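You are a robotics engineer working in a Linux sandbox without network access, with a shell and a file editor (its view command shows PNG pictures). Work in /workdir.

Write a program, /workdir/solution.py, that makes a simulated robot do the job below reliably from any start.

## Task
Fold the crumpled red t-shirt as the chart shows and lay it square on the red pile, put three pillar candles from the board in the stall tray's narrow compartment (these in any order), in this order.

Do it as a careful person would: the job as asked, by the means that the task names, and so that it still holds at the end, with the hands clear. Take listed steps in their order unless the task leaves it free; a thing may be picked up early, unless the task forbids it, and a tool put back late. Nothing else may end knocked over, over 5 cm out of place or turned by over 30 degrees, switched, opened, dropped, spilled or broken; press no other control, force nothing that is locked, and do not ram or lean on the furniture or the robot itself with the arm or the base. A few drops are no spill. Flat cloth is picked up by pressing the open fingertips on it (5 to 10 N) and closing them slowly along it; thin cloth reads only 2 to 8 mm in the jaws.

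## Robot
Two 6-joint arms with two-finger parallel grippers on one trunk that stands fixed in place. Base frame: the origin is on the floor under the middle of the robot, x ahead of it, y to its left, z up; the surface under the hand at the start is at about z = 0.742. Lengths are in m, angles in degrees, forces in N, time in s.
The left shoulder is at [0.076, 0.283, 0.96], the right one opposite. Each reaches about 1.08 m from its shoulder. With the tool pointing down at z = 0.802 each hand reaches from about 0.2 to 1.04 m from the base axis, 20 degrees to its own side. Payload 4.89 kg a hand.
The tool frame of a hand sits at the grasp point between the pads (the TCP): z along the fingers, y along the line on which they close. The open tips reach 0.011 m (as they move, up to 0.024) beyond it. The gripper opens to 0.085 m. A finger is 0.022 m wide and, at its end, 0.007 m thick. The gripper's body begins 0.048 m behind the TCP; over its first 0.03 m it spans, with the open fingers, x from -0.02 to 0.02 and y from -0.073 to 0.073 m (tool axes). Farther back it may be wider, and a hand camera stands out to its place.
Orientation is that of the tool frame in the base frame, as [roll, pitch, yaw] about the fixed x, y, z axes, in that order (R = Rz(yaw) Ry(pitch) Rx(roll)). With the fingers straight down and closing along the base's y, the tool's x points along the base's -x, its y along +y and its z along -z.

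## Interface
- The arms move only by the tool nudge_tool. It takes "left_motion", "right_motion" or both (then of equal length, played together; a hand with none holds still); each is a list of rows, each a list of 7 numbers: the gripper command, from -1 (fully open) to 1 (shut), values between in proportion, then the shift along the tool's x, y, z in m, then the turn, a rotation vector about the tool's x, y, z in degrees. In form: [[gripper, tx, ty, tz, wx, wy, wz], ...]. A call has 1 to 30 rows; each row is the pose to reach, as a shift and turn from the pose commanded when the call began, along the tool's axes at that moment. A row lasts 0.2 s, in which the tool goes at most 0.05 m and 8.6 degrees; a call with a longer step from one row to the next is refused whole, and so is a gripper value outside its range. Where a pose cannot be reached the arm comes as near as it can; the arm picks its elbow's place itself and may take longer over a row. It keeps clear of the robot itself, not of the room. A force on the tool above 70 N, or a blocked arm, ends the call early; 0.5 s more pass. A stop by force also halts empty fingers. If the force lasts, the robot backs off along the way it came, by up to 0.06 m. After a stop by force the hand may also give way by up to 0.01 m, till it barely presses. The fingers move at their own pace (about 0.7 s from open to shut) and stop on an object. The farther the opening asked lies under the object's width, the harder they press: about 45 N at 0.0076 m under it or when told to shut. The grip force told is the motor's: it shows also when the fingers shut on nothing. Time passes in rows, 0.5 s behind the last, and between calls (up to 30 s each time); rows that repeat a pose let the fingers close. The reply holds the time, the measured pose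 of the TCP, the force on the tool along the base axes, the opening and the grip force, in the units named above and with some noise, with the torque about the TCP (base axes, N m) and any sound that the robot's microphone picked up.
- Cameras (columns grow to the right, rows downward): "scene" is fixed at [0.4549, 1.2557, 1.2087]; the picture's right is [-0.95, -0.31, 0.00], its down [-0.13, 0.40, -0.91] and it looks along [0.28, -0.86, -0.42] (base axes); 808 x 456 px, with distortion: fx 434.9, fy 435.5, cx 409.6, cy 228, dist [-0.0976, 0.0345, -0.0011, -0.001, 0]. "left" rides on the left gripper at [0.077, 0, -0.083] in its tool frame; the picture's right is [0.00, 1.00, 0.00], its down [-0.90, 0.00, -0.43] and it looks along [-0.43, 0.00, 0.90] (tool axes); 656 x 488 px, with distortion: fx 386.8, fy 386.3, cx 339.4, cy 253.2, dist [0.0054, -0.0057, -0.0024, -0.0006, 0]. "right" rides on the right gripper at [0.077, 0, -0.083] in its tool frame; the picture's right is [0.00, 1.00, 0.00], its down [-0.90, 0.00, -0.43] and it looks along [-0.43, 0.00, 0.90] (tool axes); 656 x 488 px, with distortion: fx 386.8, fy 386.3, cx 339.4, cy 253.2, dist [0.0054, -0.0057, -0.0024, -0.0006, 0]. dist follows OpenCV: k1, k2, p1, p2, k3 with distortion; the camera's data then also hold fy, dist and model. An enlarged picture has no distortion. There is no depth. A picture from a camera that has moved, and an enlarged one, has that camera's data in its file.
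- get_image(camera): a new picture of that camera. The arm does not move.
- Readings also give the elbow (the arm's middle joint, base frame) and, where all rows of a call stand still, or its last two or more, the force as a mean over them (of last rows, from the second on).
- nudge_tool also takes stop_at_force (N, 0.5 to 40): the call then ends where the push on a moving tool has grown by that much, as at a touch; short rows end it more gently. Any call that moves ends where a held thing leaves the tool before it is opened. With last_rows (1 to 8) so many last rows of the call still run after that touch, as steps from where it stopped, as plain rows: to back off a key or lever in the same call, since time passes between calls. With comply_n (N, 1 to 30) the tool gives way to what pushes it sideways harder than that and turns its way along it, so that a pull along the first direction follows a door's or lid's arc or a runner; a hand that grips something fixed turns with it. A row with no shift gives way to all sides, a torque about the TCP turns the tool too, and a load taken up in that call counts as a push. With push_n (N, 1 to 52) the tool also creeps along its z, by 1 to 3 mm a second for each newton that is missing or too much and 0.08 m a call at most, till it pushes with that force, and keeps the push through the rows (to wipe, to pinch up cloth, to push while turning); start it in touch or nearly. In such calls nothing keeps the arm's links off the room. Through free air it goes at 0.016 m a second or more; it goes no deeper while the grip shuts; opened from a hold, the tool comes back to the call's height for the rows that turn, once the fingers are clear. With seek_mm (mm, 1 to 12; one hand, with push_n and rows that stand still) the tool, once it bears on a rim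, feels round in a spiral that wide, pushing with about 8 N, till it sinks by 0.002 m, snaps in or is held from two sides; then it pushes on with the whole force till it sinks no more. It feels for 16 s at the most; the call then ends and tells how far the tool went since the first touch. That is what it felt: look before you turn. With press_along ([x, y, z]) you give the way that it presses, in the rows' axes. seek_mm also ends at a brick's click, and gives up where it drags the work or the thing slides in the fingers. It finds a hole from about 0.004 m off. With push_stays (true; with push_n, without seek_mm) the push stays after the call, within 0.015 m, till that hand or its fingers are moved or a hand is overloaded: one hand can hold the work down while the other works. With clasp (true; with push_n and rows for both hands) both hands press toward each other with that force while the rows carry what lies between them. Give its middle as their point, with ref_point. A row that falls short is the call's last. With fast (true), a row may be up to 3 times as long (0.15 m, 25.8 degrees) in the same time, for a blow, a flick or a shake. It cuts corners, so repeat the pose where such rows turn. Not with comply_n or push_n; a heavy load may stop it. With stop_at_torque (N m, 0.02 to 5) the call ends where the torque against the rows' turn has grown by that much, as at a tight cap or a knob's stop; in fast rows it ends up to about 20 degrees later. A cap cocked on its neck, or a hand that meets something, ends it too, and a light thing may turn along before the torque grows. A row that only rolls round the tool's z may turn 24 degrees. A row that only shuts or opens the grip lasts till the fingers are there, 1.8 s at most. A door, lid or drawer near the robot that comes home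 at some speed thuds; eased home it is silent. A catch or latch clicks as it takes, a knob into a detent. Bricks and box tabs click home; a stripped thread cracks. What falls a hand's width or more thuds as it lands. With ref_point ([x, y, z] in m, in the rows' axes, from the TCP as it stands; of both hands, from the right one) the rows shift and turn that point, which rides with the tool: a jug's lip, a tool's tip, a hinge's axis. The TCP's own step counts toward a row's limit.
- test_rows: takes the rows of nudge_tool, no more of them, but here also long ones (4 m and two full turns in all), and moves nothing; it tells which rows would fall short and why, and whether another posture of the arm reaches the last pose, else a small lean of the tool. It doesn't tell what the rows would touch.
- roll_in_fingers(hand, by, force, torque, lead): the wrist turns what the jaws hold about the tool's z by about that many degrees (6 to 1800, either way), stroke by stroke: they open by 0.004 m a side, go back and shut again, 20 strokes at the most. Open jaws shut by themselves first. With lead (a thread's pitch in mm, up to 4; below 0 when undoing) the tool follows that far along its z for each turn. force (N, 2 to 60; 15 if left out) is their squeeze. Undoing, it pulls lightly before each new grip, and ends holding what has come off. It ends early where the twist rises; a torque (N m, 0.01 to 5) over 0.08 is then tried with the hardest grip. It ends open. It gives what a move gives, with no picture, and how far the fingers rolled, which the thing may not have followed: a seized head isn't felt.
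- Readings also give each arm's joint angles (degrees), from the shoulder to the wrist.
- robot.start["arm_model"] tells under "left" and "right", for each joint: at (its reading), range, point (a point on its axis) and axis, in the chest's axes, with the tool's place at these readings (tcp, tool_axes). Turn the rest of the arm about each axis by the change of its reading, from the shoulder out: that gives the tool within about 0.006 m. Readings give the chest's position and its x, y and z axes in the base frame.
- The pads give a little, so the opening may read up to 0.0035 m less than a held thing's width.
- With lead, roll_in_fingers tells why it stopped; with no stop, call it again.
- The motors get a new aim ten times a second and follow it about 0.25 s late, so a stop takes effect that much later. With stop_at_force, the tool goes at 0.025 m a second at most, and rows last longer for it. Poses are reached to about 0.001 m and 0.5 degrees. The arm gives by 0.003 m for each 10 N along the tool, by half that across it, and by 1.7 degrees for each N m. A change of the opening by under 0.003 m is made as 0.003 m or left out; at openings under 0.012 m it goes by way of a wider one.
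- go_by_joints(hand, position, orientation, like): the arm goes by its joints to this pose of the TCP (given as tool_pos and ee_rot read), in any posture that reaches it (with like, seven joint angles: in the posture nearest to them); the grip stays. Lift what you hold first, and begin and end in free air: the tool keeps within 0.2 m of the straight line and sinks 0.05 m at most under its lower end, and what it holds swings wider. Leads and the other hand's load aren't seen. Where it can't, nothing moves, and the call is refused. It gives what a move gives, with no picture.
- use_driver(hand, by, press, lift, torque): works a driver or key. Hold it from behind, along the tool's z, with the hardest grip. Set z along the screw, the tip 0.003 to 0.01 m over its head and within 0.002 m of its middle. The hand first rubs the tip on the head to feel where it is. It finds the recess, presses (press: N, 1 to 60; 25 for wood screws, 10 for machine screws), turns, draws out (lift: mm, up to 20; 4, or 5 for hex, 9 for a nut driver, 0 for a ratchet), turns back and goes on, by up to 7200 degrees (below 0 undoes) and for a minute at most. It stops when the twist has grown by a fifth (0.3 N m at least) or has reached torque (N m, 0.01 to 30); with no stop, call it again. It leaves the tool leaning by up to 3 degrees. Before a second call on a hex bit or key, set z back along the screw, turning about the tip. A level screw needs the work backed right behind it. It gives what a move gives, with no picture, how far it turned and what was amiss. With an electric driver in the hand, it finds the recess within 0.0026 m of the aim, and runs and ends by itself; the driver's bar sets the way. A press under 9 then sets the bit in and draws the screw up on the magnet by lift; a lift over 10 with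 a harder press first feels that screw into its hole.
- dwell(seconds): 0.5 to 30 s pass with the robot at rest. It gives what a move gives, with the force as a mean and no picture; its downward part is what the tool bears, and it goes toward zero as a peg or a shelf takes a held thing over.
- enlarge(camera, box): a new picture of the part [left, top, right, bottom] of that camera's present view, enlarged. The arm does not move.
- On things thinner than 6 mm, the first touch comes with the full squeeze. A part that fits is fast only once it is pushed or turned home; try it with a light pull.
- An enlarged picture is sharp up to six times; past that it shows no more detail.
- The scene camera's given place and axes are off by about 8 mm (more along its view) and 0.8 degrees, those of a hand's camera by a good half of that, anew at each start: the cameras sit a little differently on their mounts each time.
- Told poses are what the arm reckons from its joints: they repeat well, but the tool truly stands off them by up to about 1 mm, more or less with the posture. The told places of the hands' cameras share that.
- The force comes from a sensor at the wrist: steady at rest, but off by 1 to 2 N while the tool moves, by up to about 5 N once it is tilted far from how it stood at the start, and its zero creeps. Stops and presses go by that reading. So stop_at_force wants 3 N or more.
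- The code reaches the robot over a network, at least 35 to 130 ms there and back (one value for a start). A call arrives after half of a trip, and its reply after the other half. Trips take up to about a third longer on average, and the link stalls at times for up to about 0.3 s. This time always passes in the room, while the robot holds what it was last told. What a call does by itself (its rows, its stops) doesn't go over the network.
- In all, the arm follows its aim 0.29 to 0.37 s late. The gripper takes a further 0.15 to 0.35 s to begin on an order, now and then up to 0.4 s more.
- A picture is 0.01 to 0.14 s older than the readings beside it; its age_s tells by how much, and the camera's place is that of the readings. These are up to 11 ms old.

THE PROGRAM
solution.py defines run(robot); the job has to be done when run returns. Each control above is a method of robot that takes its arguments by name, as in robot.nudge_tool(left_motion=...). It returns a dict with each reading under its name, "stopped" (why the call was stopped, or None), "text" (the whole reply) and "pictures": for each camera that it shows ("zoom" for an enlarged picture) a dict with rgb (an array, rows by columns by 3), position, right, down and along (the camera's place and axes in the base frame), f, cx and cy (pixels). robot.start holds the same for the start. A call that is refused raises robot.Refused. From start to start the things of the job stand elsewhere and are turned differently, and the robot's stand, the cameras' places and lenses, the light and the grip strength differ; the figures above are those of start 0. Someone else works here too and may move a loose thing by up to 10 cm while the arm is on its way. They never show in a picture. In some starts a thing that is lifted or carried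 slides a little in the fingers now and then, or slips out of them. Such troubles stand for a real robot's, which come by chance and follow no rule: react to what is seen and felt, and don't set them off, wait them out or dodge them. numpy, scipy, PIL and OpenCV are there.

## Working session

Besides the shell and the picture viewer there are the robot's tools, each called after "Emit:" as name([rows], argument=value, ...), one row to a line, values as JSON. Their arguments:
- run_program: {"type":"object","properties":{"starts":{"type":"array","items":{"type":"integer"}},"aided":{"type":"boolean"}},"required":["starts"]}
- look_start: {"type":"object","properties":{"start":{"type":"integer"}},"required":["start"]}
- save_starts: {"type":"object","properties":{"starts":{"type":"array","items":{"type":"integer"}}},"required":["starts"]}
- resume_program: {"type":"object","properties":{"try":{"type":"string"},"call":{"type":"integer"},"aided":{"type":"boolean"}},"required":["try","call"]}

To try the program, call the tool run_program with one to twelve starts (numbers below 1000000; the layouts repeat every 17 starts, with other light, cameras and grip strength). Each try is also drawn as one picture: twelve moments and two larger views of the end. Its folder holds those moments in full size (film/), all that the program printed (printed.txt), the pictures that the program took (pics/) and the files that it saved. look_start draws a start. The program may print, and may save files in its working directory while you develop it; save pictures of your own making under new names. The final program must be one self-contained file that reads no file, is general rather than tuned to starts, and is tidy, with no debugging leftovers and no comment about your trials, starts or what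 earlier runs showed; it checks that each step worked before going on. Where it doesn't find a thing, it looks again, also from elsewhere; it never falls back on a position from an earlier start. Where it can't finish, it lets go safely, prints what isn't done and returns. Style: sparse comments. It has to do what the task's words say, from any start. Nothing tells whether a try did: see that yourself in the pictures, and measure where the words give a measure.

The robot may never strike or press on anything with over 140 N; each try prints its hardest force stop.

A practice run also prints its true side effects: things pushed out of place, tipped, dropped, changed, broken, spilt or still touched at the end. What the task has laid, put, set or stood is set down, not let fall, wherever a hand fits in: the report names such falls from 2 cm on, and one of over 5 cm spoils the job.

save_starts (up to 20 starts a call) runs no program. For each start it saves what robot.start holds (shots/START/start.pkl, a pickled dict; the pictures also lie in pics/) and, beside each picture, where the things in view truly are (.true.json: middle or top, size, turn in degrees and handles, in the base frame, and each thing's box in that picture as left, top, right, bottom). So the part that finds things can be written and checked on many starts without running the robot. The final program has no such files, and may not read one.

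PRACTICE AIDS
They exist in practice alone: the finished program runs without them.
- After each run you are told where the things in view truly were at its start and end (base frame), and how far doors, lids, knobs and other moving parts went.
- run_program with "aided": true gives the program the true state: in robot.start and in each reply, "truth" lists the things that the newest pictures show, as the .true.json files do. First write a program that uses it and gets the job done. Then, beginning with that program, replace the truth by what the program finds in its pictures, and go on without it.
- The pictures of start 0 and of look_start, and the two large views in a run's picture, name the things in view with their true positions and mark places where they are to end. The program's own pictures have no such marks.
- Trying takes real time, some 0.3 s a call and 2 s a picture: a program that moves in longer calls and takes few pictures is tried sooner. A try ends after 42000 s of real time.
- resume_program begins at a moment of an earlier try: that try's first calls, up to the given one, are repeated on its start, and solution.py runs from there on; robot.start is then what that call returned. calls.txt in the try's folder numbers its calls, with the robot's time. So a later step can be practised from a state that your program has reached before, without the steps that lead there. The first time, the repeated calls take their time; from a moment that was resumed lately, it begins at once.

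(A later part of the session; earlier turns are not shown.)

View /tmp/a.png

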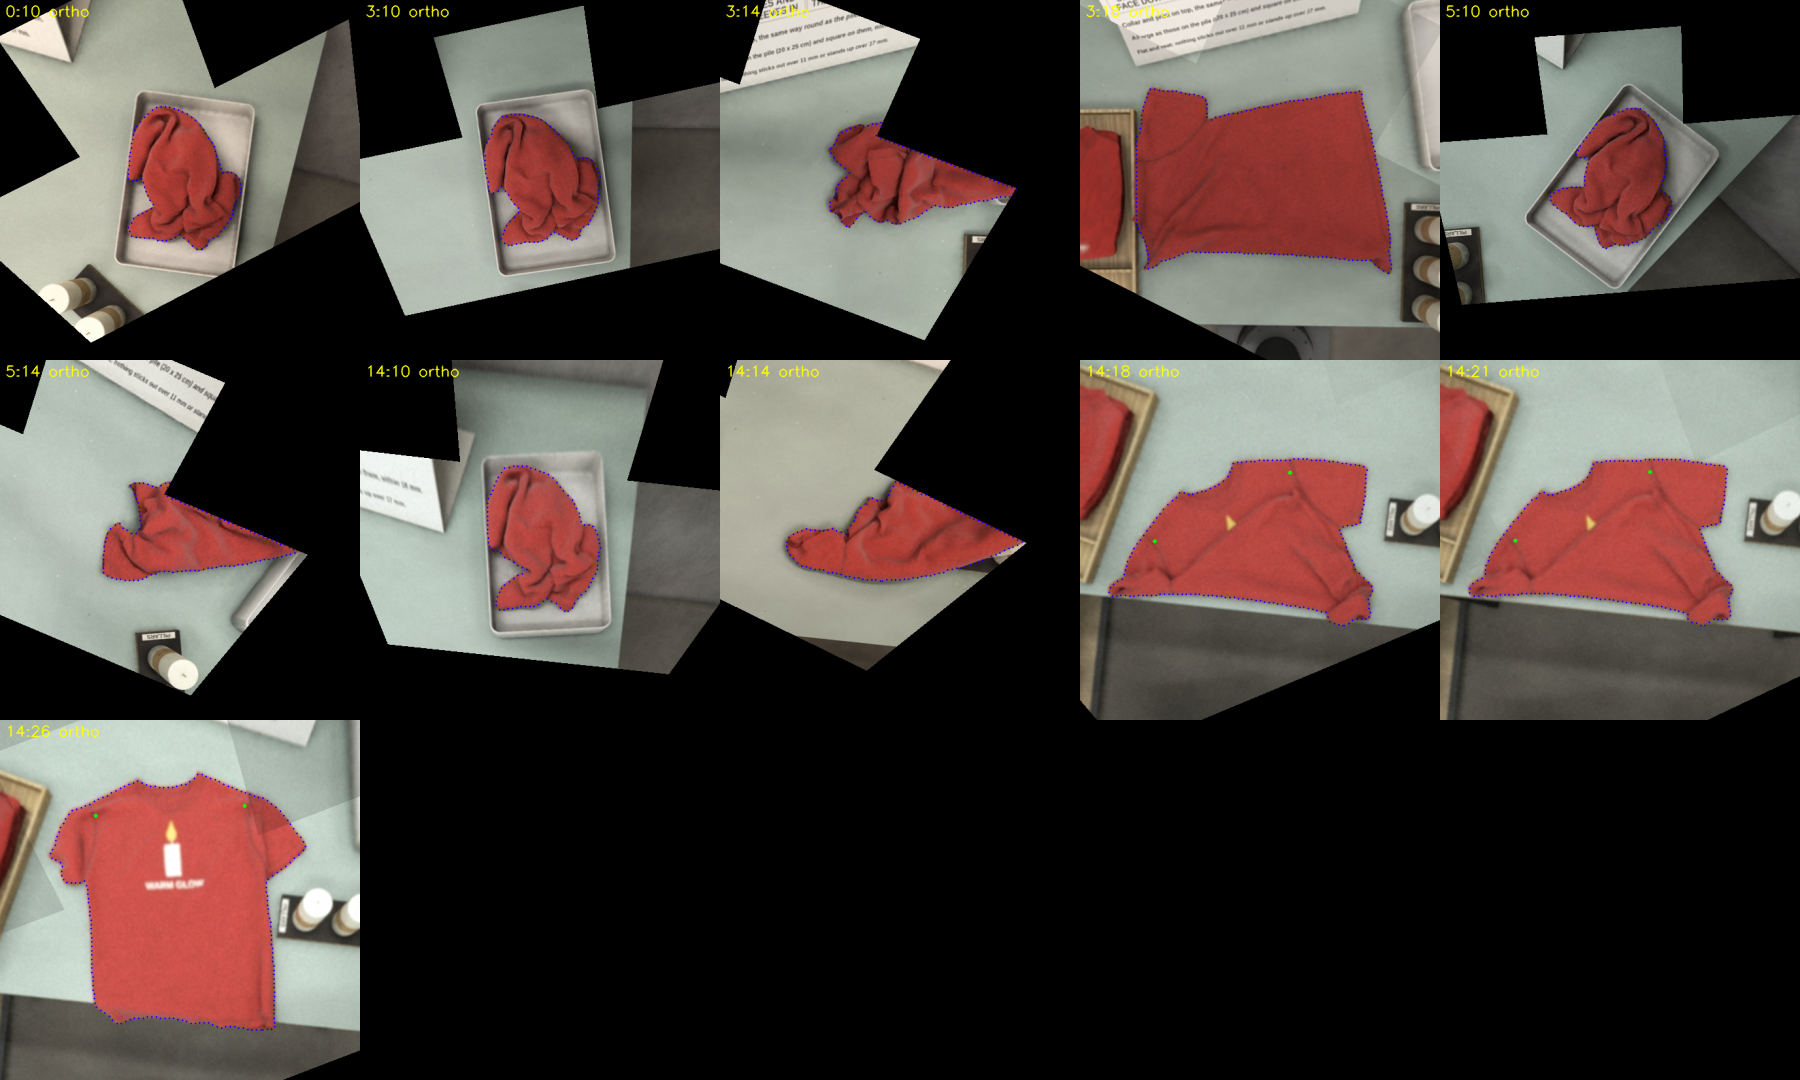

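```bash
cd /workdir && wc -l src/*.py dev/*.py && cat src/10_geometry.py src/20_views.py src/30_arms.py
```

```text
  151 src/10_geometry.py
  119 src/20_views.py
   66 src/30_arms.py
  156 src/40_scene.py
  101 src/45_shirt.py
  155 src/50_layout.py
  110 src/60_routes.py
   92 src/70_worker.py
  131 src/80_folding.py
  161 dev/base.py
    8 dev/benches.py
   63 dev/debug.py
   29 dev/fake.py
   14 dev/fitarm.py
   37 dev/fitarm2.py
   28 dev/fitarm3.py
   32 dev/geo.py
   23 dev/layouts.py
   19 dev/load.py
   23 dev/plans.py
   26 dev/sheet.py
    9 dev/truth.py
 1553 total
"""Fold the red t-shirt, lay it on the pile, then stand three candles in the stall tray.

The chart's folds are made with the shirt face up: sides, sleeves and hem are tucked
under, so the packet has collar and print on top without being turned over.
"""
import itertools
from collections import namedtuple

import cv2
import numpy as np
from scipy import ndimage, optimize
from scipy.spatial.transform import Rotation

LEFT, RIGHT = HANDS = ('left', 'right')
OTHER = {LEFT: RIGHT, RIGHT: LEFT}
SIDE = {LEFT: 1.0, RIGHT: -1.0}
ARM_BASE = {hand: np.array([0.06, 0.42 * SIDE[hand], 0.96]) for hand in HANDS}
UP = np.array([0.0, 0.0, 1.0])
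TIP = 0.024  # shut fingertips beyond the TCP
FULL_OPEN = 0.085

Pose = namedtuple('Pose', 'tip R')


class Setback(Exception):
    """A step did not work."""


# ---------------------------------------------------------------- geometry

def length(v):
    return np.linalg.norm(v, axis=-1)


def unit(v):
    v = np.asarray(v, float)
    return v / (length(v)[..., None] + 1e-12)


def dot(a, b):
    return (a * b).sum(-1)


def toward(degrees):
    return np.stack([np.cos(np.radians(degrees)), np.sin(np.radians(degrees))], -1)


def bearing(v):
    return np.degrees(np.arctan2(v[..., 1], v[..., 0]))


def wrap(degrees, period=360):
    return (degrees + period / 2) % period - period / 2


def at_height(xy, z):
    xy = np.asarray(xy, float)[..., :2]
    return np.concatenate([xy, np.zeros_like(xy[..., :1]) + np.asarray(z)[..., None]], -1)


def turned(rotvec):
    rotvec = np.asarray(rotvec, float)
    matrices = Rotation.from_rotvec(rotvec.reshape(-1, 3), degrees=True).as_matrix()
    return matrices.reshape(rotvec.shape + (3,))


def turn_between(R0, R1):
    return Rotation.from_matrix(R0.T @ R1).as_rotvec(degrees=True)


def tool(yaw, ahead=0.0, aside=0.0):
    """Fingers down, closing across `yaw`, their tips leaning ahead along it and to its left."""
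    yaw, ahead, aside = np.broadcast_arrays(yaw, ahead, aside)
    lean = turned(np.stack([aside, -ahead, 0 * yaw], -1))
    return turned(yaw[..., None] * UP) @ lean @ np.diag([-1.0, 1.0, -1.0])


class Place(namedtuple('Place', 'xy heading')):
    """A frame on the table; its own coordinates are (ahead, left)."""

    def point(self, ahead, left=0.0):
        return (self.xy + np.asarray(ahead)[..., None] * toward(self.heading)
                + np.asarray(left)[..., None] * toward(self.heading + 90))

    def local(self, xy):
        offset = np.asarray(xy)[..., :2] - self.xy
        return dot(offset, toward(self.heading)), dot(offset, toward(self.heading + 90))

    def shifted(self, ahead, left=0.0, turn=0.0):
        return Place(self.point(ahead, left), self.heading + turn)


# ---------------------------------------------------------------- arm model

BALL_RADII = np.array([0.02, 0.045, 0.025, 0.025, 0.028, 0.04, 0.042, 0.048,
                       0.045, 0.08, 0.066, 0.054, 0.054, 0.054, 0.054, 0.08])


def posture(hand, pose):
    """Azimuth, reach and height of the wrist, then its pitch, bend and roll."""
    x, y, z = np.moveaxis(pose.R, -1, 0)
    wrist = pose.tip - 0.266 * z - ARM_BASE[hand]
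    offset = np.arcsin(0.134 / np.maximum(length(wrist[..., :2]), 0.134))
    azimuth = bearing(wrist) + SIDE[hand] * np.degrees(offset)
    out, across = at_height(toward(azimuth), 0), at_height(toward(azimuth + 90), 0)
    link = unit(np.cross(z, across))
    wrist = wrist - 0.1 * link
    angles = np.degrees([np.arctan2(link[..., 2], dot(link, out)),
                         np.arcsin(np.clip(dot(z, across), -1, 1)),
                         np.arctan2(dot(link, y), -dot(link, x))])
    return np.stack([azimuth, dot(wrist, out), wrist[..., 2], *angles], -1)


def pose_of(hand, q):
    out, across = at_height(toward(q[0]), 0), at_height(toward(q[0] + 90), 0)
    (cp, sp), (cb, sb), (cr, sr) = toward(q[3:])
    link = cp * out + sp * UP
    z = cb * np.cross(across, link) + sb * across
    x = -cr * link - sr * np.cross(z, link)
    wrist = ARM_BASE[hand] + q[1] * out + q[2] * UP - 0.134 * SIDE[hand] * across
    return Pose(wrist + 0.1 * link + 0.266 * z, np.stack([x, np.cross(z, x), z], 1))


def arm_shape(hand, pose):
    """Balls that cover hand and forearm, and how far the arm is from its own limits."""
    azimuth, reach, height, pitch, bend, roll = np.moveaxis(posture(hand, pose), -1, 0)
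    x, y, z = np.moveaxis(pose.R, -1, 0)
    base, tip = ARM_BASE[hand], pose.tip + 0 * z
    inward = at_height(toward(azimuth - 90 * SIDE[hand]), 0)
    span = np.hypot(reach, height)
    bent = np.clip(span, 0.05, 0.8169)
    rise = np.arctan2(height, reach) + np.arccos((0.027 + bent ** 2) / (0.85 * bent) - 1e-4)
    elbow = base + 0.425 * at_height(np.cos(rise)[..., None] * toward(azimuth), np.sin(rise))
    wrist = base + at_height(reach[..., None] * toward(azimuth), height)
    body = tip - 0.079 * z
    balls = np.stack([tip - 0.022 * z, body, body + 0.04 * y, body - 0.04 * y,
                      tip - 0.114 * z + 0.082 * x, tip - 0.144 * z, tip - 0.204 * z, tip - 0.28 * z,
                      wrist + 0.134 * inward, wrist + 0.07 * inward, wrist - 0.02 * inward,
                      *[wrist + f * (elbow - wrist) for f in (0.2, 0.4, 0.6, 0.8)],
                      elbow + 0.12 * inward], -2)
    off_stand = length(np.maximum(balls[..., :11, ::2] - (0.2, 0.8), 0)).min(-1) - 0.06
    margin = np.minimum.reduce([0.809 - span, span - 0.21, reach - 0.08, off_stand,
                                length(tip - 0.266 * z - base) - 0.3,
                                (165 - abs(roll)) / 500, (65 - abs(bend)) / 500,
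                                (85 - abs(pitch - 40)) / 500])
    return balls, margin


def arms_gap(balls, others):
    apart = length(balls[..., :, None, :] - others[..., None, :, :])
    return (apart - BALL_RADII[:, None] - BALL_RADII).min((-1, -2))


# ---------------------------------------------------------------- pictures

class Grid:
    """Square cells about a place; rows run ahead and columns to the left."""

    def __init__(self, place, ahead, left, cell):
        self.place, self.cell = place.shifted(-ahead, -left), cell
        self.shape = round(2 * ahead / cell) + 1, round(2 * left / cell) + 1
        self.xy = self.place.point(*np.indices(self.shape) * cell)

    def index(self, xy):
        return np.stack(self.place.local(xy)) / self.cell

    def sample(self, image, xy):
        index = self.index(xy)
        values = ndimage.map_coordinates(image, index.reshape(2, -1), float, 1, 'nearest')
        return values.reshape(index.shape[1:])

    def depth(self, mask):
        """Distance to the mask's outline, positive inside."""
        inside, outside = (ndimage.distance_transform_edt(m) for m in (mask, ~mask))
        return self.cell * np.where(mask, inside - 0.5, 0.5 - outside)

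    def outline(self, mask):
        """Anticlockwise, seen from above."""
        contours = cv2.findContours(mask.astype(np.uint8), cv2.RETR_EXTERNAL, cv2.CHAIN_APPROX_NONE)[0]
        columns, rows = max(contours, key=len)[:, 0].T
        return self.xy[rows, columns]


Colours = namedtuple('Colours', 'shown light warm table wood red')


class View:
    """A hand camera's picture; `mount` corrects its place and `tint` makes the table grey."""

    def __init__(self, picture, mount=np.zeros(6), tint=np.ones(3)):
        self.rgb, self.tint = picture['rgb'], tint
        self.K = np.array([[picture['f'], 0, picture['cx']],
                           [0, picture.get('fy', picture['f']), picture['cy']], [0, 0, 1]])
        self.dist = np.array(picture.get('dist', np.zeros(5)), float)
        axes = np.stack([picture['right'], picture['down'], picture['along']], 1)
        self.eye = picture['position'] + axes @ mount[:3]
        self.axes = axes @ turned(mount[3:])

    def project(self, points):
        x, y, z = np.moveaxis((points - self.eye) @ self.axes, -1, 0)
        x, y = x / np.maximum(z, 1e-3), y / np.maximum(z, 1e-3)
        r2 = x * x + y * y
        k1, k2, p1, p2, k3 = self.dist
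        gain = 1 + r2 * (k1 + r2 * (k2 + r2 * k3))
        bent = np.stack([x * gain + 2 * p1 * x * y + p2 * (r2 + 2 * x * x),
                         y * gain + 2 * p2 * x * y + p1 * (r2 + 2 * y * y)], -1)
        return np.where(r2[..., None] < 2, bent * self.K.diagonal()[:2] + self.K[:2, 2], -1e3)

    def bearings(self, pixels):
        flat = cv2.undistortPoints(np.array(pixels, float).reshape(-1, 1, 2), self.K, self.dist)
        return unit(at_height(flat[:, 0], 1))

    def shows(self, points):
        """Inside the picture and clear of the open fingers."""
        u, v = np.moveaxis(self.project(points), -1, 0)
        rows, columns = self.rgb.shape[:2]
        fingers = (v > 0.61 * rows) & (abs(u - self.K[0, 2]) > 0.17 * columns)
        return (u > 1) & (u < columns - 2) & (v > 1) & (v < 0.9 * rows) & ~fingers

    def colours(self, points):
        pixels = self.project(points).astype(np.float32)
        smooth = cv2.GaussianBlur(self.rgb.astype(np.float32), (0, 0), 0.6)
        r, g, b = np.moveaxis((cv2.remap(smooth, pixels, None, cv2.INTER_LINEAR) + 4) / self.tint, -1, 0)
        warm, blue, shown = np.log(r / g), np.log(b / g), self.shows(points)
        return Colours(shown, g, warm,
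                       shown & (abs(warm) < 0.035) & (abs(blue) < 0.04) & (g > 65) & (g < 240),
                       shown & (warm > 0.08) & (blue < -0.1) & (warm < -2.2 * blue) & (g > 30),
                       shown & (warm > 0.4) & (warm > -2.2 * blue) & (r > 30))


def table_tint(pictures):
    """The commonest tint among the bright pixels."""
    pixels = np.concatenate([cv2.blur(p['rgb'], (5, 5))[::4, ::4].reshape(-1, 3) for p in pictures]) + 4.0
    bright = pixels[pixels[:, 1] > max(125, np.median(pixels[:, 1]))]
    tints = bright / bright[:, 1:2]
    tint = np.median(tints, 0)
    return np.median(tints[length(tints - tint) < 0.03], 0)


def fit_mounts(shots):
    """Correct both cameras' mounts so that rays to matched features meet."""
    sift, seen = cv2.SIFT_create(contrastThreshold=0.015), []
    for hand, picture in shots:
        view = View(picture)
        keys, codes = sift.detectAndCompute(cv2.cvtColor(view.rgb, cv2.COLOR_RGB2GRAY), None)
        if len(keys) > 20:
            rays = view.bearings(np.array([key.pt for key in keys]) - 0.25)
            keep = view.shows(view.eye + rays @ view.axes.T)
            seen.append((HANDS.index(hand), view, rays[keep], codes[keep]))
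    pairs = []
    for a, b in itertools.combinations(seen, 2):
        matches = [(m[0].queryIdx, m[0].trainIdx) for m in cv2.BFMatcher().knnMatch(a[3], b[3], k=2)
                   if len(m) == 2 and m[0].distance < 0.75 * m[1].distance]
        if len(matches) >= 6:
            pairs.append([(s[0], s[1], s[2][list(picks)]) for s, picks in zip((a, b), zip(*matches))])
    spread = np.array([0.004] * 3 + [0.4] * 3)

    def misses(x, scale):
        mounts, errors = x.reshape(2, 6) * spread, [x]
        for pair in pairs:
            a, b = (rays @ (view.axes @ turned(mounts[i, 3:])).T for i, view, rays in pair)
            base = unit(np.subtract(*(view.eye + view.axes @ mounts[i, :3] for i, view, _ in pair)))
            miss = np.cross(a, b) @ base / np.hypot(length(np.cross(a, base)), length(np.cross(b, base)))
            errors.append(np.tanh(miss / scale))
        return np.concatenate(errors)

    x = np.zeros(12)
    for scale in (0.015, 0.005, 0.0015):
        x = optimize.least_squares(misses, x, args=(scale,), max_nfev=20).x
    return dict(zip(HANDS, x.reshape(2, 6) * spread))


# ---------------------------------------------------------------- moving

Step = namedtuple('Step', 'path opening speed rows', defaults=((), None, 0.2, 1))


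def blend(a, b, share):
    return Pose(a.tip + share * (b.tip - a.tip), a.R @ turned(share * turn_between(a.R, b.R)))


def moved(poses, shift):
    return {hand: Pose(pose.tip + shift, pose.R) for hand, pose in poses.items()}


class Arms:
    def __init__(self, robot):
        self.robot, self.reading = robot, robot.start
        self.opening = {hand: self.width(hand) for hand in HANDS}

    def pose(self, hand):
        R = Rotation.from_euler('xyz', self.reading[hand + '_ee_rot'], degrees=True).as_matrix()
        return Pose(self.reading[hand + '_tool_pos'] + TIP * R[:, 2], R)

    def poses(self, hands=HANDS):
        return {hand: self.pose(hand) for hand in hands}

    def width(self, hand):
        return self.reading[hand + '_gripper_width']

    def motion(self, rows):
        motion = {}
        for hand, now in self.poses(rows[0][0]).items():
            motion[hand + '_motion'] = [
                [float(np.clip(1 - 2 * opening[hand] / FULL_OPEN, -1, 1))]
                + (now.R.T @ (poses[hand].tip - TIP * poses[hand].R[:, 2] - now.tip) + TIP * UP).tolist()
                + turn_between(now.R, poses[hand].R).tolist() for poses, opening in rows]
        return motion

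    def move(self, hands, *steps, **options):
        """Play the steps; tell whether a touch that was asked for ended them."""
        rows, poses, opening = [], self.poses(hands), self.opening
        for step in steps:
            if step.opening is not None:
                opening = {**opening, **dict.fromkeys(hands, step.opening)}
            path = [poses] + [{**poses, **stop} for stop in step.path or [{}]]
            times = np.cumsum([0] + [
                1e-6 + max(max(length(b[h].tip - a[h].tip) / step.speed,
                               length(turn_between(a[h].R, b[h].R)) / (190 * step.speed)) for h in hands)
                for a, b in zip(path, path[1:])])
            count = max(step.rows, int(np.ceil(times[-1] / 0.2)))
            for at in np.interp(np.linspace(0, times[-1], count + 1)[1:], times, range(len(path))):
                i = min(int(at), len(path) - 2)
                rows.append(({h: blend(path[i][h], path[i + 1][h], at - i) for h in hands}, opening))
            poses = path[-1]
        for i in range(0, len(rows), 30):
            self.reading = self.robot.nudge_tool(**self.motion(rows[i:i + 30]), **options)
            self.opening = rows[i:i + 30][-1][1]
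            stopped = self.reading['stopped']
            if stopped and 'stop_at_force' in options:
                return True
            if stopped:
                raise Setback(stopped)
        if 'push_n' not in options and any(length(self.pose(h).tip - poses[h].tip) > 0.012 for h in hands):
            raise Setback('a pose was out of reach')
        return False
```

```bash
cd /workdir && cat src/40_scene.py src/45_shirt.py
```

```text
# ---------------------------------------------------------------- things on the table

TRAY_HALF = (0.182, 0.122)
TRAY_RIM = 0.022
TRAY_FLOOR = 0.006
COMPARTMENT = -0.144  # ahead of the tray's middle
PILE_TOP = 0.047
CANDLE_RADIUS = 0.0235
CANDLE_HEIGHT = 0.075
BOARD_TOP = 0.009
ROOM = Grid(Place(np.array([0.85, 0.1]), 0), 0.75, 1.1, 0.005)

Box = namedtuple('Box', 'place ahead left')
Stall = namedtuple('Stall', 'tray pile')


def tidy(mask, cells=1):
    return ndimage.binary_opening(ndimage.binary_closing(mask, iterations=cells), iterations=cells)


def blob(mask, weight):
    """The connected part of the mask that holds the most weight."""
    labels, count = ndimage.label(mask)
    sums = ndimage.sum(weight, labels, np.arange(1, count + 1))
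    return labels == 1 + np.argmax(sums) if count and max(sums) > 0 else np.zeros_like(mask)


def outside(box, xy):
    ahead, left = box.place.local(xy)
    return np.maximum(abs(ahead) - box.ahead, abs(left) - box.left)


def fit_box(outline, heading=None):
    """The box along most of an outline; it heads along its longer side unless told."""
    middle, size, angle = cv2.minAreaRect(np.float32(outline))
    if heading is None:
        heading = angle + 90 * (size[1] > size[0])
    quarters = round((heading - angle) / 90)
    start = [*middle, angle + 90 * quarters, *np.roll(size, quarters) / 2]
    x = optimize.least_squares(lambda x: outside(Box(Place(x[:2], x[2]), *x[3:]), outline), start,
                               loss='soft_l1', f_scale=0.001, x_scale=[1, 1, 400, 1, 1]).x
    return Box(Place(x[:2], x[2]), *x[3:])


def agreed(views, grid, z, test):
    """The cells where most of the views that show them pass the test."""
    colours = [view.colours(at_height(grid.xy, z)) for view in views]
    return sum(test(c).astype(int) for c in colours) > 0.5 * sum(c.shown.astype(int) for c in colours)


def find_stall(views, grid, table_z, on_table):
    def filled(z, test):
        return ndimage.binary_fill_holes(tidy(agreed(views, grid, table_z + z, test), 2))

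    wood = agreed(views, grid, table_z + TRAY_RIM, lambda c: c.wood)
    solid = filled(0.002, lambda c: c.wood | c.red) & filled(TRAY_RIM, lambda c: c.wood | c.red)
    tray = blob(tidy(solid & on_table, 3), wood)
    pile = tray & filled(0.03, lambda c: c.red) & filled(0.04, lambda c: c.red)
    if pile.sum() * grid.cell ** 2 < 0.03:
        return None
    box = fit_box(grid.outline(tray))
    if length(np.subtract(box[1:], TRAY_HALF)) > 0.006 + 2 * grid.cell:
        return None
    place = box.place
    if place.local(grid.xy[pile].mean(0))[0] < 0:
        place = place.shifted(0, 0, 180)
    place = Place(place.xy, wrap(place.heading))
    return Stall(place, fit_box(grid.outline(pile), place.heading))


def find_candles(view, grid, top_z):
    """Middles of the bright discs of a candle's width at this height."""
    colours = view.colours(at_height(grid.xy, top_z))
    white = np.float32(np.log(colours.light) - abs(colours.warm - 0.06))
    contrasts = []
    for spoke in toward(np.arange(0, 360, 15)) / grid.cell:
        inner, outer = (ndimage.shift(white, -spoke * radius, order=1, mode='nearest')
                        for radius in (CANDLE_RADIUS - 0.0055, CANDLE_RADIUS + 0.003))
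        contrasts.append(np.clip(inner - outer, -0.12, 0.12) / 0.12)
    table = np.median(colours.light[colours.table]) if colours.table.any() else 150
    score = np.mean(contrasts, 0) * (ndimage.median_filter(colours.light, 7) > min(1.13 * table, 238))
    score[grid.depth(colours.shown) < CANDLE_RADIUS] = 0
    labels, count = ndimage.label(score > 0.7)
    return [np.average(grid.xy[labels == i], 0, score[labels == i] - 0.7)
            for i in range(1, count + 1) if score[labels == i].max() > 0.8]


def bare_table(views, z):
    bare = np.any([tidy(view.colours(at_height(ROOM.xy, z)).table, 2) for view in views], 0)
    if not bare.any():
        raise Setback('the table was not found')
    return blob(bare, bare)


class Bench:
    """What is known of the table: its top, what stands on it and how high."""

    def __init__(self, views, z):
        self.z = z
        bare = bare_table(views, z)
        corners = cv2.convexHull(np.int32(np.argwhere(bare)[:, ::-1]))
        self.edge = ROOM.depth(cv2.fillConvexPoly(np.zeros(ROOM.shape, np.uint8), corners, 1) > 0)
        self.stall = find_stall(views, ROOM, z, self.edge > -0.08)
        if self.stall is None:
            raise Setback('the stall tray was not found')
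        things = (agreed(views, ROOM, z, lambda c: c.shown) & (self.edge > 0) & ~bare
                  & (outside(Box(self.stall.tray, *TRAY_HALF), ROOM.xy) > 0.015))
        things = tidy(ndimage.binary_fill_holes(tidy(things, 2)), 4)
        red = tidy(agreed(views, ROOM, z + 0.02, lambda c: c.red), 2)
        shirt = blob(red & things, red)
        if not shirt.any():
            raise Setback('the shirt was not found')
        self.shirt = ROOM.xy[shirt].mean(0)
        near_candle = np.full(ROOM.shape, np.inf)
        fine, off_red = Grid(Place(np.array([0.65, 0.0]), 0), 0.5, 0.8, 0.0025), -ROOM.depth(red)
        for view in views:
            for xy in find_candles(view, fine, z + BOARD_TOP + CANDLE_HEIGHT):
                if self.inside(xy) > 0 and ROOM.sample(off_red, xy) > 0.04:
                    near_candle = np.minimum(near_candle, length(ROOM.xy - xy))
        # Unknown things are taken to be about as tall as they are wide.
        unknown = np.clip(2.5 * ROOM.depth(things), 0, 0.3) * (length(ROOM.xy - self.shirt) > 0.21)
        self.relief = np.select([near_candle < CANDLE_RADIUS, near_candle < 0.06],
                                [BOARD_TOP + CANDLE_HEIGHT, BOARD_TOP * things],
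                                np.maximum(unknown, 0.038 * things))
        self.room = -ROOM.depth(self.relief > 0)
        self.tall_room = -ROOM.depth(self.relief > 0.04)
        self.set_stall(self.stall)

    def set_stall(self, stall):
        self.stall = stall
        heights = np.maximum.reduce([self.relief, TRAY_RIM * (self.off_tray(ROOM.xy) < 0),
                                     (PILE_TOP + 0.02) * (outside(stall.pile, ROOM.xy) < 0)])
        self.heights = self.z + ndimage.maximum_filter(heights, 5)

    def inside(self, xy):
        return ROOM.sample(self.edge, xy)

    def off_tray(self, xy):
        return outside(Box(self.stall.tray, *TRAY_HALF), xy)

    def off_things(self, xy):
        return ROOM.sample(self.room, xy)

    def off_tall(self, xy):
        return ROOM.sample(self.tall_room, xy)

    def clear(self, xy):
        return np.minimum(self.off_things(xy), self.off_tray(xy))

    def headroom(self, balls):
        """Each ball's height over what is under it."""
        underside = np.vstack([-UP, at_height(0.75 * toward(np.arange(0, 360, 72)), -0.66)])
        points = balls[..., None, :] + BALL_RADII[:, None, None] * underside
        return (points[..., 2] - ROOM.sample(self.heights, points)).min(-1)


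# ---------------------------------------------------------------- the shirt's shape
# Its frame lies between the collar's two corners and heads from hem to collar.

HEM = -0.472
BODY = 0.18  # half widths
FOLDED = 0.101
FOLD_LINE = 0.096
SHOULDER = (-0.062, 0.14)
TUCK_GRIPS = (-0.06, -0.44)
TUCK_DRAG = 0.03
WAIST = -0.228
WAIST_GRIP = 0.076
PACKET = 0.12  # half length


def polyline(*corners, step=0.03):
    return np.concatenate([np.linspace(a, b, int(length(np.subtract(b, a)) / step) + 2)
                           for a, b in zip(corners, corners[1:])])


def mirrored(points):
    return np.concatenate([points, points * (1, -1)])


def patch(back, front, half_width):
    """Points all over a rectangle, as (ahead, left)."""
    axes = [np.linspace(a, b, int((b - a) / 0.065) + 2) for a, b in ((back, front), (-half_width, half_width))]
    return np.reshape(np.meshgrid(*axes), (2, -1))


SLEEVE = polyline((-0.042, 0.157), (-0.11, 0.255), (-0.2, 0.195))
COLLAR = mirrored(polyline((-0.026, 0), (-0.022, 0.028), (-0.002, 0.054), (-0.042, 0.15), step=0.012))
TRUNK = mirrored(polyline((-0.24, BODY), (HEM, BODY), (HEM, 0)))

Collar = namedtuple('Collar', 'place grips')


class Cloth:
    """The shirt as seen from above."""

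    def __init__(self, views, bench, height=0.005):
        self.bench = bench
        self.grid = grid = Grid(Place(bench.shirt, 0), 0.5, 0.5, 0.002)
        red = agreed(views, grid, bench.z + height, lambda c: c.red) & self.known(grid.xy)
        self.mask = ndimage.binary_fill_holes(blob(tidy(red), red))
        if self.mask.sum() * grid.cell ** 2 < 0.012:
            raise Setback('the shirt was not found')
        self.middle = grid.xy[self.mask].mean(0)
        self.depths = grid.depth(self.mask)
        self.outline = grid.outline(self.mask)
        self.printed = grid.xy[~red & (self.depths > 0.015)]

    def known(self, xy):
        return (self.bench.off_tray(xy) > -0.005) & (self.bench.off_tall(xy) > -0.03)

    def depth(self, xy):
        return self.grid.sample(self.depths, xy)

    def misses(self, place, shape):
        points = place.point(*shape.T)
        return self.depth(points) * (self.bench.off_tray(points) > 0) * (self.bench.inside(points) > 0)

    def fit(self, place, shape):
        """The nearest place that puts the shape on the outline."""
        x = optimize.least_squares(lambda x: self.misses(place.shifted(*x), shape), np.zeros(3),
                                   loss='soft_l1', f_scale=0.002, x_scale=[0.01, 0.01, 3]).x
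        return place.shifted(*x)

    def collar(self):
        """Two corners of the outline with a hollow between them and a shoulder to either side."""
        line = ndimage.gaussian_filter1d(self.outline, 1.0, 0, mode='wrap')
        arc = np.cumsum(length(line - np.roll(line, 1, 0)))

        def at(s):
            return np.stack([np.interp(s, arc, part, period=arc[-1]) for part in line.T], -1)

        middle, half = (part.reshape(-1, 1) for part in np.meshgrid(arc, np.arange(0.05, 0.072, 0.002)))
        sides = np.array([SIDE[hand] for hand in HANDS])
        ends = middle + half * sides
        tips, shoulders = at(ends), at(ends + 0.095 * sides)
        across = tips[:, :1] - tips[:, 1:]
        place = Place(tips.mean(1, keepdims=True), bearing(across) - 90)
        turns = wrap(bearing(at(ends + 0.015) - tips) - bearing(tips - at(ends - 0.015)))
        drop, width = place.local(shoulders)
        misfit = (np.hstack([(length(across) - 0.112) / 0.01, (place.local(at(middle))[0] + 0.02) / 0.009,
                             np.minimum(turns - 70, 0) / 14, (drop + 0.04) / 0.025,
                             (width * sides - 0.14) / 0.012]) ** 2).sum(1)
        best = misfit.argmin()
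        self.misfit = misfit[best]
        if misfit[best] > 9:
            return None
        place = Place(place.xy[best, 0], wrap(place.heading[best, 0]))
        return Collar(place, dict(zip(HANDS, shoulders[best] - 0.024 * toward(place.heading + 10 * sides))))

    def corners(self):
        """For each point of the outline, the way into the cloth and how blunt it is there."""
        cells = self.grid.xy[::2, ::2][self.mask[::2, ::2]]
        near = length(self.outline[:, None] - cells) < 0.045
        return unit(near @ cells / near.sum(1)[:, None] - self.outline), near.sum(1) / 400
```

```bash
cd /workdir && cat src/50_layout.py src/60_routes.py
```

```text
# ---------------------------------------------------------------- where to work

Layout = namedtuple('Layout', 'cost flat tucks')
Handover = namedtuple('Handover', 'cost tray rest')
TABLE_BOUNDS = [(0.3, 1.1), (-0.7, 0.7), (-60, 60)]
SLIDE_BOUNDS = [(-0.4, 0.4), (-0.5, 0.5), (-50, 50)]
DRAG_BOUNDS = [(0, 0.16), (0, 0.16)]
# The pile stays, is slid nearer, or is slid nearer once the packet has been made aside.
HANDOVERS = [(0, []), (3, SLIDE_BOUNDS), (14, SLIDE_BOUNDS + TABLE_BOUNDS)]


def cheapest(cost, bounds, count=200):
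    """Differential evolution; the cost function rates a whole population at once."""
    rng = np.random.default_rng(0)
    low, high = np.reshape(bounds, (-1, 2)).T
    x = rng.uniform(low, high, (count, len(low)))
    costs = cost(x.T[..., None]) + np.zeros(count)
    for _ in range(20 * len(low)):
        leaders = x[rng.choice(np.argsort(costs)[:count // 4], count)]
        step = leaders - x + rng.permutation(x) - rng.permutation(x)
        trial = np.clip(x + rng.uniform(0.4, 0.9, (count, 1)) * step, (x + low) / 2, (x + high) / 2)
        trial_costs = cost(trial.T[..., None])
        better = trial_costs < costs
        x[better], costs[better] = trial[better], trial_costs[better]
    return costs.min(), x[costs.argmin()]


def place_from(x):
    return Place(np.stack(x[:2], -1), x[2])


def excess(amount, scale):
    return (np.maximum(amount, 0).max(-1) / scale) ** 2


def reach_cost(hand, xy, lean_line=None):
    """Leaning adds reach; a pinching hand can lean along one line only."""
    offset = xy - ARM_BASE[hand][:2]
    gain = 1.25 if lean_line is None else abs(dot(unit(offset), toward(lean_line)))
    distance = length(offset)
    return (excess(distance - 0.915 - 0.095 * gain, 0.007) + excess(distance - 0.88, 0.13)
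            + excess(0.39 - distance, 0.01) + excess(0.29 - xy[..., 0], 0.01))


def pair_cost(place, ahead, half_span, lean_line=None):
    return sum(reach_cost(h, place.point(ahead, SIDE[h] * half_span), lean_line) for h in HANDS)


def crowding(gaps, least=0.008):
    return excess(least - gaps, 0.007) + excess(least + 0.03 - gaps, 0.05)


def after_tuck(shirt, side, drags):
    """Where the shirt lies once its two grips have been drawn outward by so much more."""
    turn = side * (drags[0] - drags[1]) / np.subtract(*TUCK_GRIPS)
    middle = np.mean(TUCK_GRIPS)
    return shirt.shifted(middle, side * (TUCK_DRAG + sum(drags) / 2), np.degrees(turn)).shifted(-middle)


def flat_cost(bench, shirt):
    body, sleeves = shirt.point(*patch(HEM, -0.02, BODY)), shirt.point(*mirrored(SLEEVE).T)
    return (crowding(bench.clear(body), 0.0) + crowding(bench.off_tall(body), 0.015)
            + crowding(bench.off_tall(sleeves)) + excess(-bench.clear(sleeves), 0.05)
            + excess(-bench.inside(body), 0.07) + pair_cost(shirt, [-0.5, SHOULDER[0]], SHOULDER[1]))


def tuck_cost(bench, shirt, side, drags):
    after = after_tuck(shirt, side, drags)
    line = side * FOLD_LINE
    reach = [sum(reach_cost(hand, shirt.point([ahead], line), shirt.heading)
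                 + 0.5 * reach_cost(hand, shirt.point([ahead], line - 0.17 * side))
                 + 0.5 * reach_cost(hand, after.point([ahead], line))
                 for hand, ahead in zip(hands, TUCK_GRIPS)) for hands in (HANDS, HANDS[::-1])]
    return (np.minimum(*reach) + crowding(bench.clear(after.point(*patch(HEM, 0, FOLDED + 0.02))))
            + excess(0.02 - bench.inside(shirt.point([TUCK_GRIPS[1]], line)), 0.018)
            + excess(-bench.inside(after.point([HEM], line)), 0.05)
            + excess(sum(drags), 0.2) + excess(abs(drags[0] - drags[1]), 0.07))


def handover_places(bench, x):
    return (bench.stall.tray.shifted(*x[:3]) if len(x) else None), (place_from(x[3:]) if len(x) > 3 else None)


def carried_along(place, before, after):
    return after.shifted(*before.local(place.xy), place.heading - before.heading)


def handover_cost(bench, cloth, grip, x):
    """Of taking the cloth in this box, so far ahead of its middle, to the pile."""
    def carry(box, ahead, goal):
        return (pair_cost(box.place, [ahead], WAIST_GRIP, box.place.heading + 90)
                + pair_cost(goal, [-PACKET, PACKET], WAIST_GRIP))

    tray, rest = handover_places(bench, x)
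    home, pile = bench.stall.tray, bench.stall.pile.place
    if tray is None:
        return carry(cloth, grip, pile)
    cost = excess(np.hypot(*x[:2]), 0.3) + excess(abs(x[2]), 30)
    if rest is not None:
        packet = rest.point(*patch(-PACKET - 0.02, PACKET + 0.01, FOLDED + 0.005))
        cost = cost + carry(cloth, grip, rest) + crowding(np.minimum(bench.clear(packet), bench.inside(packet)))
        cloth, grip = Box(rest, PACKET + 0.005, FOLDED + 0.005), 0.02 - PACKET
    for share in (0.6, 1):
        place = home.shifted(*share * x[:3])
        border = place.point(*patch(-TRAY_HALF[0], *TRAY_HALF))
        cost = (cost + crowding(np.minimum(bench.off_things(border), outside(cloth, border)), 0.015)
                + excess(0.11 - bench.inside(place.point([0])), 0.01) + excess(-bench.inside(border), 0.07))
    return cost + carry(cloth, grip, carried_along(pile, home, tray))


def plan_handover(bench, cloth, grip, ways=HANDOVERS):
    plans = []
    for bother, bounds in ways:
        if all(plan.cost > bother for plan in plans):
            cost, x = cheapest(lambda x: handover_cost(bench, cloth, grip, x), bounds)
            plans.append(Handover(cost + bother, *handover_places(bench, x)))
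    return min(plans, key=lambda plan: plan.cost)


def plan_layout(bench):
    """Where to spread the shirt, and which side to tuck first, so that all later grips are in reach."""
    def cost(x, first):
        shirt = place_from(x)
        total = flat_cost(bench, shirt)
        for side, drags in (first, x[3:5]), (-first, x[5:7]):
            total = total + tuck_cost(bench, shirt, side, drags)
            shirt = after_tuck(shirt, side, drags)
        return total + handover_cost(bench, Box(shirt.shifted(HEM / 2), -HEM / 2, FOLDED), 0, x[7:])

    plans = []
    for (bother, bounds), first in itertools.product(HANDOVERS, (1, -1)):
        if all(plan.cost > bother for plan in plans):
            total, x = cheapest(lambda x: cost(x, first), TABLE_BOUNDS + 2 * DRAG_BOUNDS + bounds)
            plans.append(Layout(total + bother, place_from(x), [(first, x[3:5]), (-first, x[5:7])]))
    return min(plans, key=lambda plan: plan.cost)


# Ahead, half span, height and lean of the hands that draw the hanging shirt onto the table.
DRAW = [(0, 0.28, 0.44, 25), (0, 0.28, 0.335, 25), (-0.2, 0.28, 0.115, 0),
        (-0.32, 0.2, 0.04, 0), (-0.32, 0.2, 0.18, 0)]


def plan_draw(bench):
    def cost(x):
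        place = place_from(x)
        chest, bar = place.point(*patch(-0.25, 0.02, 0.17)), place.point(*patch(-0.3, -0.1, 0.24))
        return (sum(pair_cost(place, [ahead], half) for ahead, half, *_ in DRAW[1:4])
                + pair_cost(place, [-0.04], 0.06) + excess(abs(place.heading), 60)
                + 0.1 * crowding(bench.clear(chest)) + 0.3 * crowding(bench.off_tall(bar))
                + crowding(bench.off_tall(chest), 0.02) + excess(-bench.clear(bar), 0.06)
                + excess(0.03 - bench.inside(place.point(DRAW[-1][0], [-0.1, 0.1])), 0.02))

    return place_from(cheapest(cost, TABLE_BOUNDS)[1])


# ---------------------------------------------------------------- how to get there

# Fingertips by hand, the yaw across which they close, and the lean wished for.
Station = namedtuple('Station', 'tips yaw lean pinch', defaults=((0, 0), False))
LEANS = np.array([lean for lean in itertools.product(range(-70, 71, 10), repeat=2) if np.hypot(*lean) < 73])
NO_PINCH = (abs(LEANS[:, 0]) > 30) | (LEANS[:, 1] != 0)
IMPOSSIBLE = 1e4
PARK = {hand: Pose(np.array([0.45, 0.45 * SIDE[hand], 1.2]), tool(0)) for hand in HANDS}


def smoothest(leans, costs):
    """The cheapest chain of leans, one for each point of a way."""
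    total, origins = costs[0], []
    for before, after, cost in zip(leans, leans[1:], costs[1:]):
        steps = total[:, None] + (length(before[:, None] - after) / 20) ** 2
        origins.append(steps.argmin(0))
        total = steps.min(0) + cost
    picks = [total.argmin()]
    for origin in reversed(origins):
        picks.insert(0, origin[picks[0]])
    return total.min(), (np.arange(len(picks)), np.array(picks))


def best_route(bench, choices, twists=(0, -15, 15, -30, 30)):
    """Legs of poses, one leg a station, for the best of these (penalty, stations)."""
    plans = []
    for penalty, stations in choices:
        hands = list(stations[0].tips)
        ends = np.cumsum([0] + [1 + int(max(abs(b.yaw - a.yaw) / 30,
                                            *(length(b.tips[h] - a.tips[h]) / 0.15 for h in hands)))
                                for a, b in zip(stations, stations[1:])])
        shares = np.stack([np.interp(range(ends[-1] + 1), ends, row) for row in np.eye(len(ends))], 1)
        options = {hand: [] for hand in hands}
        for hand, flip, twist in itertools.product(hands, (0, 180), twists):
            yaws = shares @ [[s.yaw + flip + twist] for s in stations]
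            poses = Pose((shares @ [s.tips[hand] for s in stations])[:, None], tool(yaws, *LEANS.T))
            balls, margin = arm_shape(hand, poses)
            leans = Place(0, yaws).point(*LEANS.T) - (shares @ [s.lean for s in stations])[:, None]
            costs = ((length(leans) / 50) ** 2 + excess(0.002 - bench.headroom(balls)[..., 1:], 0.002)
                     + IMPOSSIBLE * (margin < 0) + (twist / 12) ** 2 / len(yaws))
            costs[ends[[s.pinch for s in stations]]] += IMPOSSIBLE * NO_PINCH + (LEANS[:, 0] / 15) ** 2
            if costs.min(1).max() < IMPOSSIBLE:
                options[hand].append((costs.min(1).sum(), poses, balls, leans, costs))
        for choice in sorted(itertools.product(*options.values()), key=lambda c: sum(o[0] for o in c)):
            if any(total <= penalty + sum(option[0] for option in choice) for total, _ in plans):
                break
            for order in itertools.permutations(zip(hands, choice)):
                total, way, others = penalty, {}, None
                for hand, (_, poses, balls, leans, costs) in order:
                    if others is not None:
                        costs = costs + IMPOSSIBLE * (arms_gap(balls, others[:, None]) < 0.01)
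                    cost, picks = smoothest(leans, costs)
                    total, others = total + cost, balls[picks]
                    way[hand] = list(map(Pose, poses.tip[:, 0], poses.R[picks]))
                plans.append((total, [[{h: way[h][i + 1] for h in hands} for i in range(a, b)]
                                      for a, b in zip([-1, *ends], ends)]))
    total, legs = min(plans + [(IMPOSSIBLE, None)], key=lambda plan: plan[0])
    if total > 200:
        raise Setback('the arms found no way')
    return legs


def route(bench, stations):
    return best_route(bench, [(0, stations)])


def swing(start, goal, straight):
    """Poses between two, by the joints; the fingertips may keep to straight lines."""
    path = [dict(start) for _ in range(16)]
    for hand in goal:
        postures = np.linspace(posture(hand, start[hand]), posture(hand, goal[hand]), len(path))
        for poses, q, tip in zip(path, postures, np.linspace(start[hand].tip, goal[hand].tip, len(path))):
            poses[hand] = Pose(tip, pose_of(hand, q).R) if straight else pose_of(hand, q)
    return path[1:]


def slack(bench, path):
    """For each pose, how far the arms are from their limits, each other and all else."""
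    poses = {hand: Pose(*map(np.array, zip(*(stop[hand] for stop in path)))) for hand in HANDS}
    balls, gaps = map(list, zip(*(arm_shape(hand, poses[hand]) for hand in HANDS)))
    gaps.append(arms_gap(*balls) - 0.01)
    if bench:
        gaps += [bench.headroom(arm).min(-1) - 0.012 for arm in balls]
    return np.min(gaps, 0)


def free_way(bench, start, goal, tether=np.inf):
    def raised(poses, z):
        return {h: Pose(at_height(poses[h].tip, max(poses[h].tip[2], z)), poses[h].R) for h in goal}

    ends = slack(bench, [start, {**start, **goal}]).min()
    detours = [[]] + [[raised(start, z), raised(goal, z)] for z in (0.92, 1.1)]
    detours += [[raised(start, 0.92), {h: PARK[h] for h in goal}, raised(goal, 0.92)]]
    orders = [[goal]] + [[[hand], [OTHER[hand]]] for hand in HANDS if len(goal) == 2]
    ways = []
    for order, detour, straight in itertools.product(orders, detours, (True, False)):
        path = [start]
        for stop, hands in itertools.product(detour + [goal], order):
            path += swing(path[-1], {hand: stop[hand] for hand in hands}, straight)
        span = max(length(poses[LEFT].tip - poses[RIGHT].tip) for poses in path)
        least = min(slack(bench, path).min() - min(ends, 0), tether - span)
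        if least > -0.001:
            return path
        ways.append((least, path))
    least, path = max(ways, key=lambda way: way[0])
    if least < -0.012:
        raise Setback('the arms found no free way')
    return path
```

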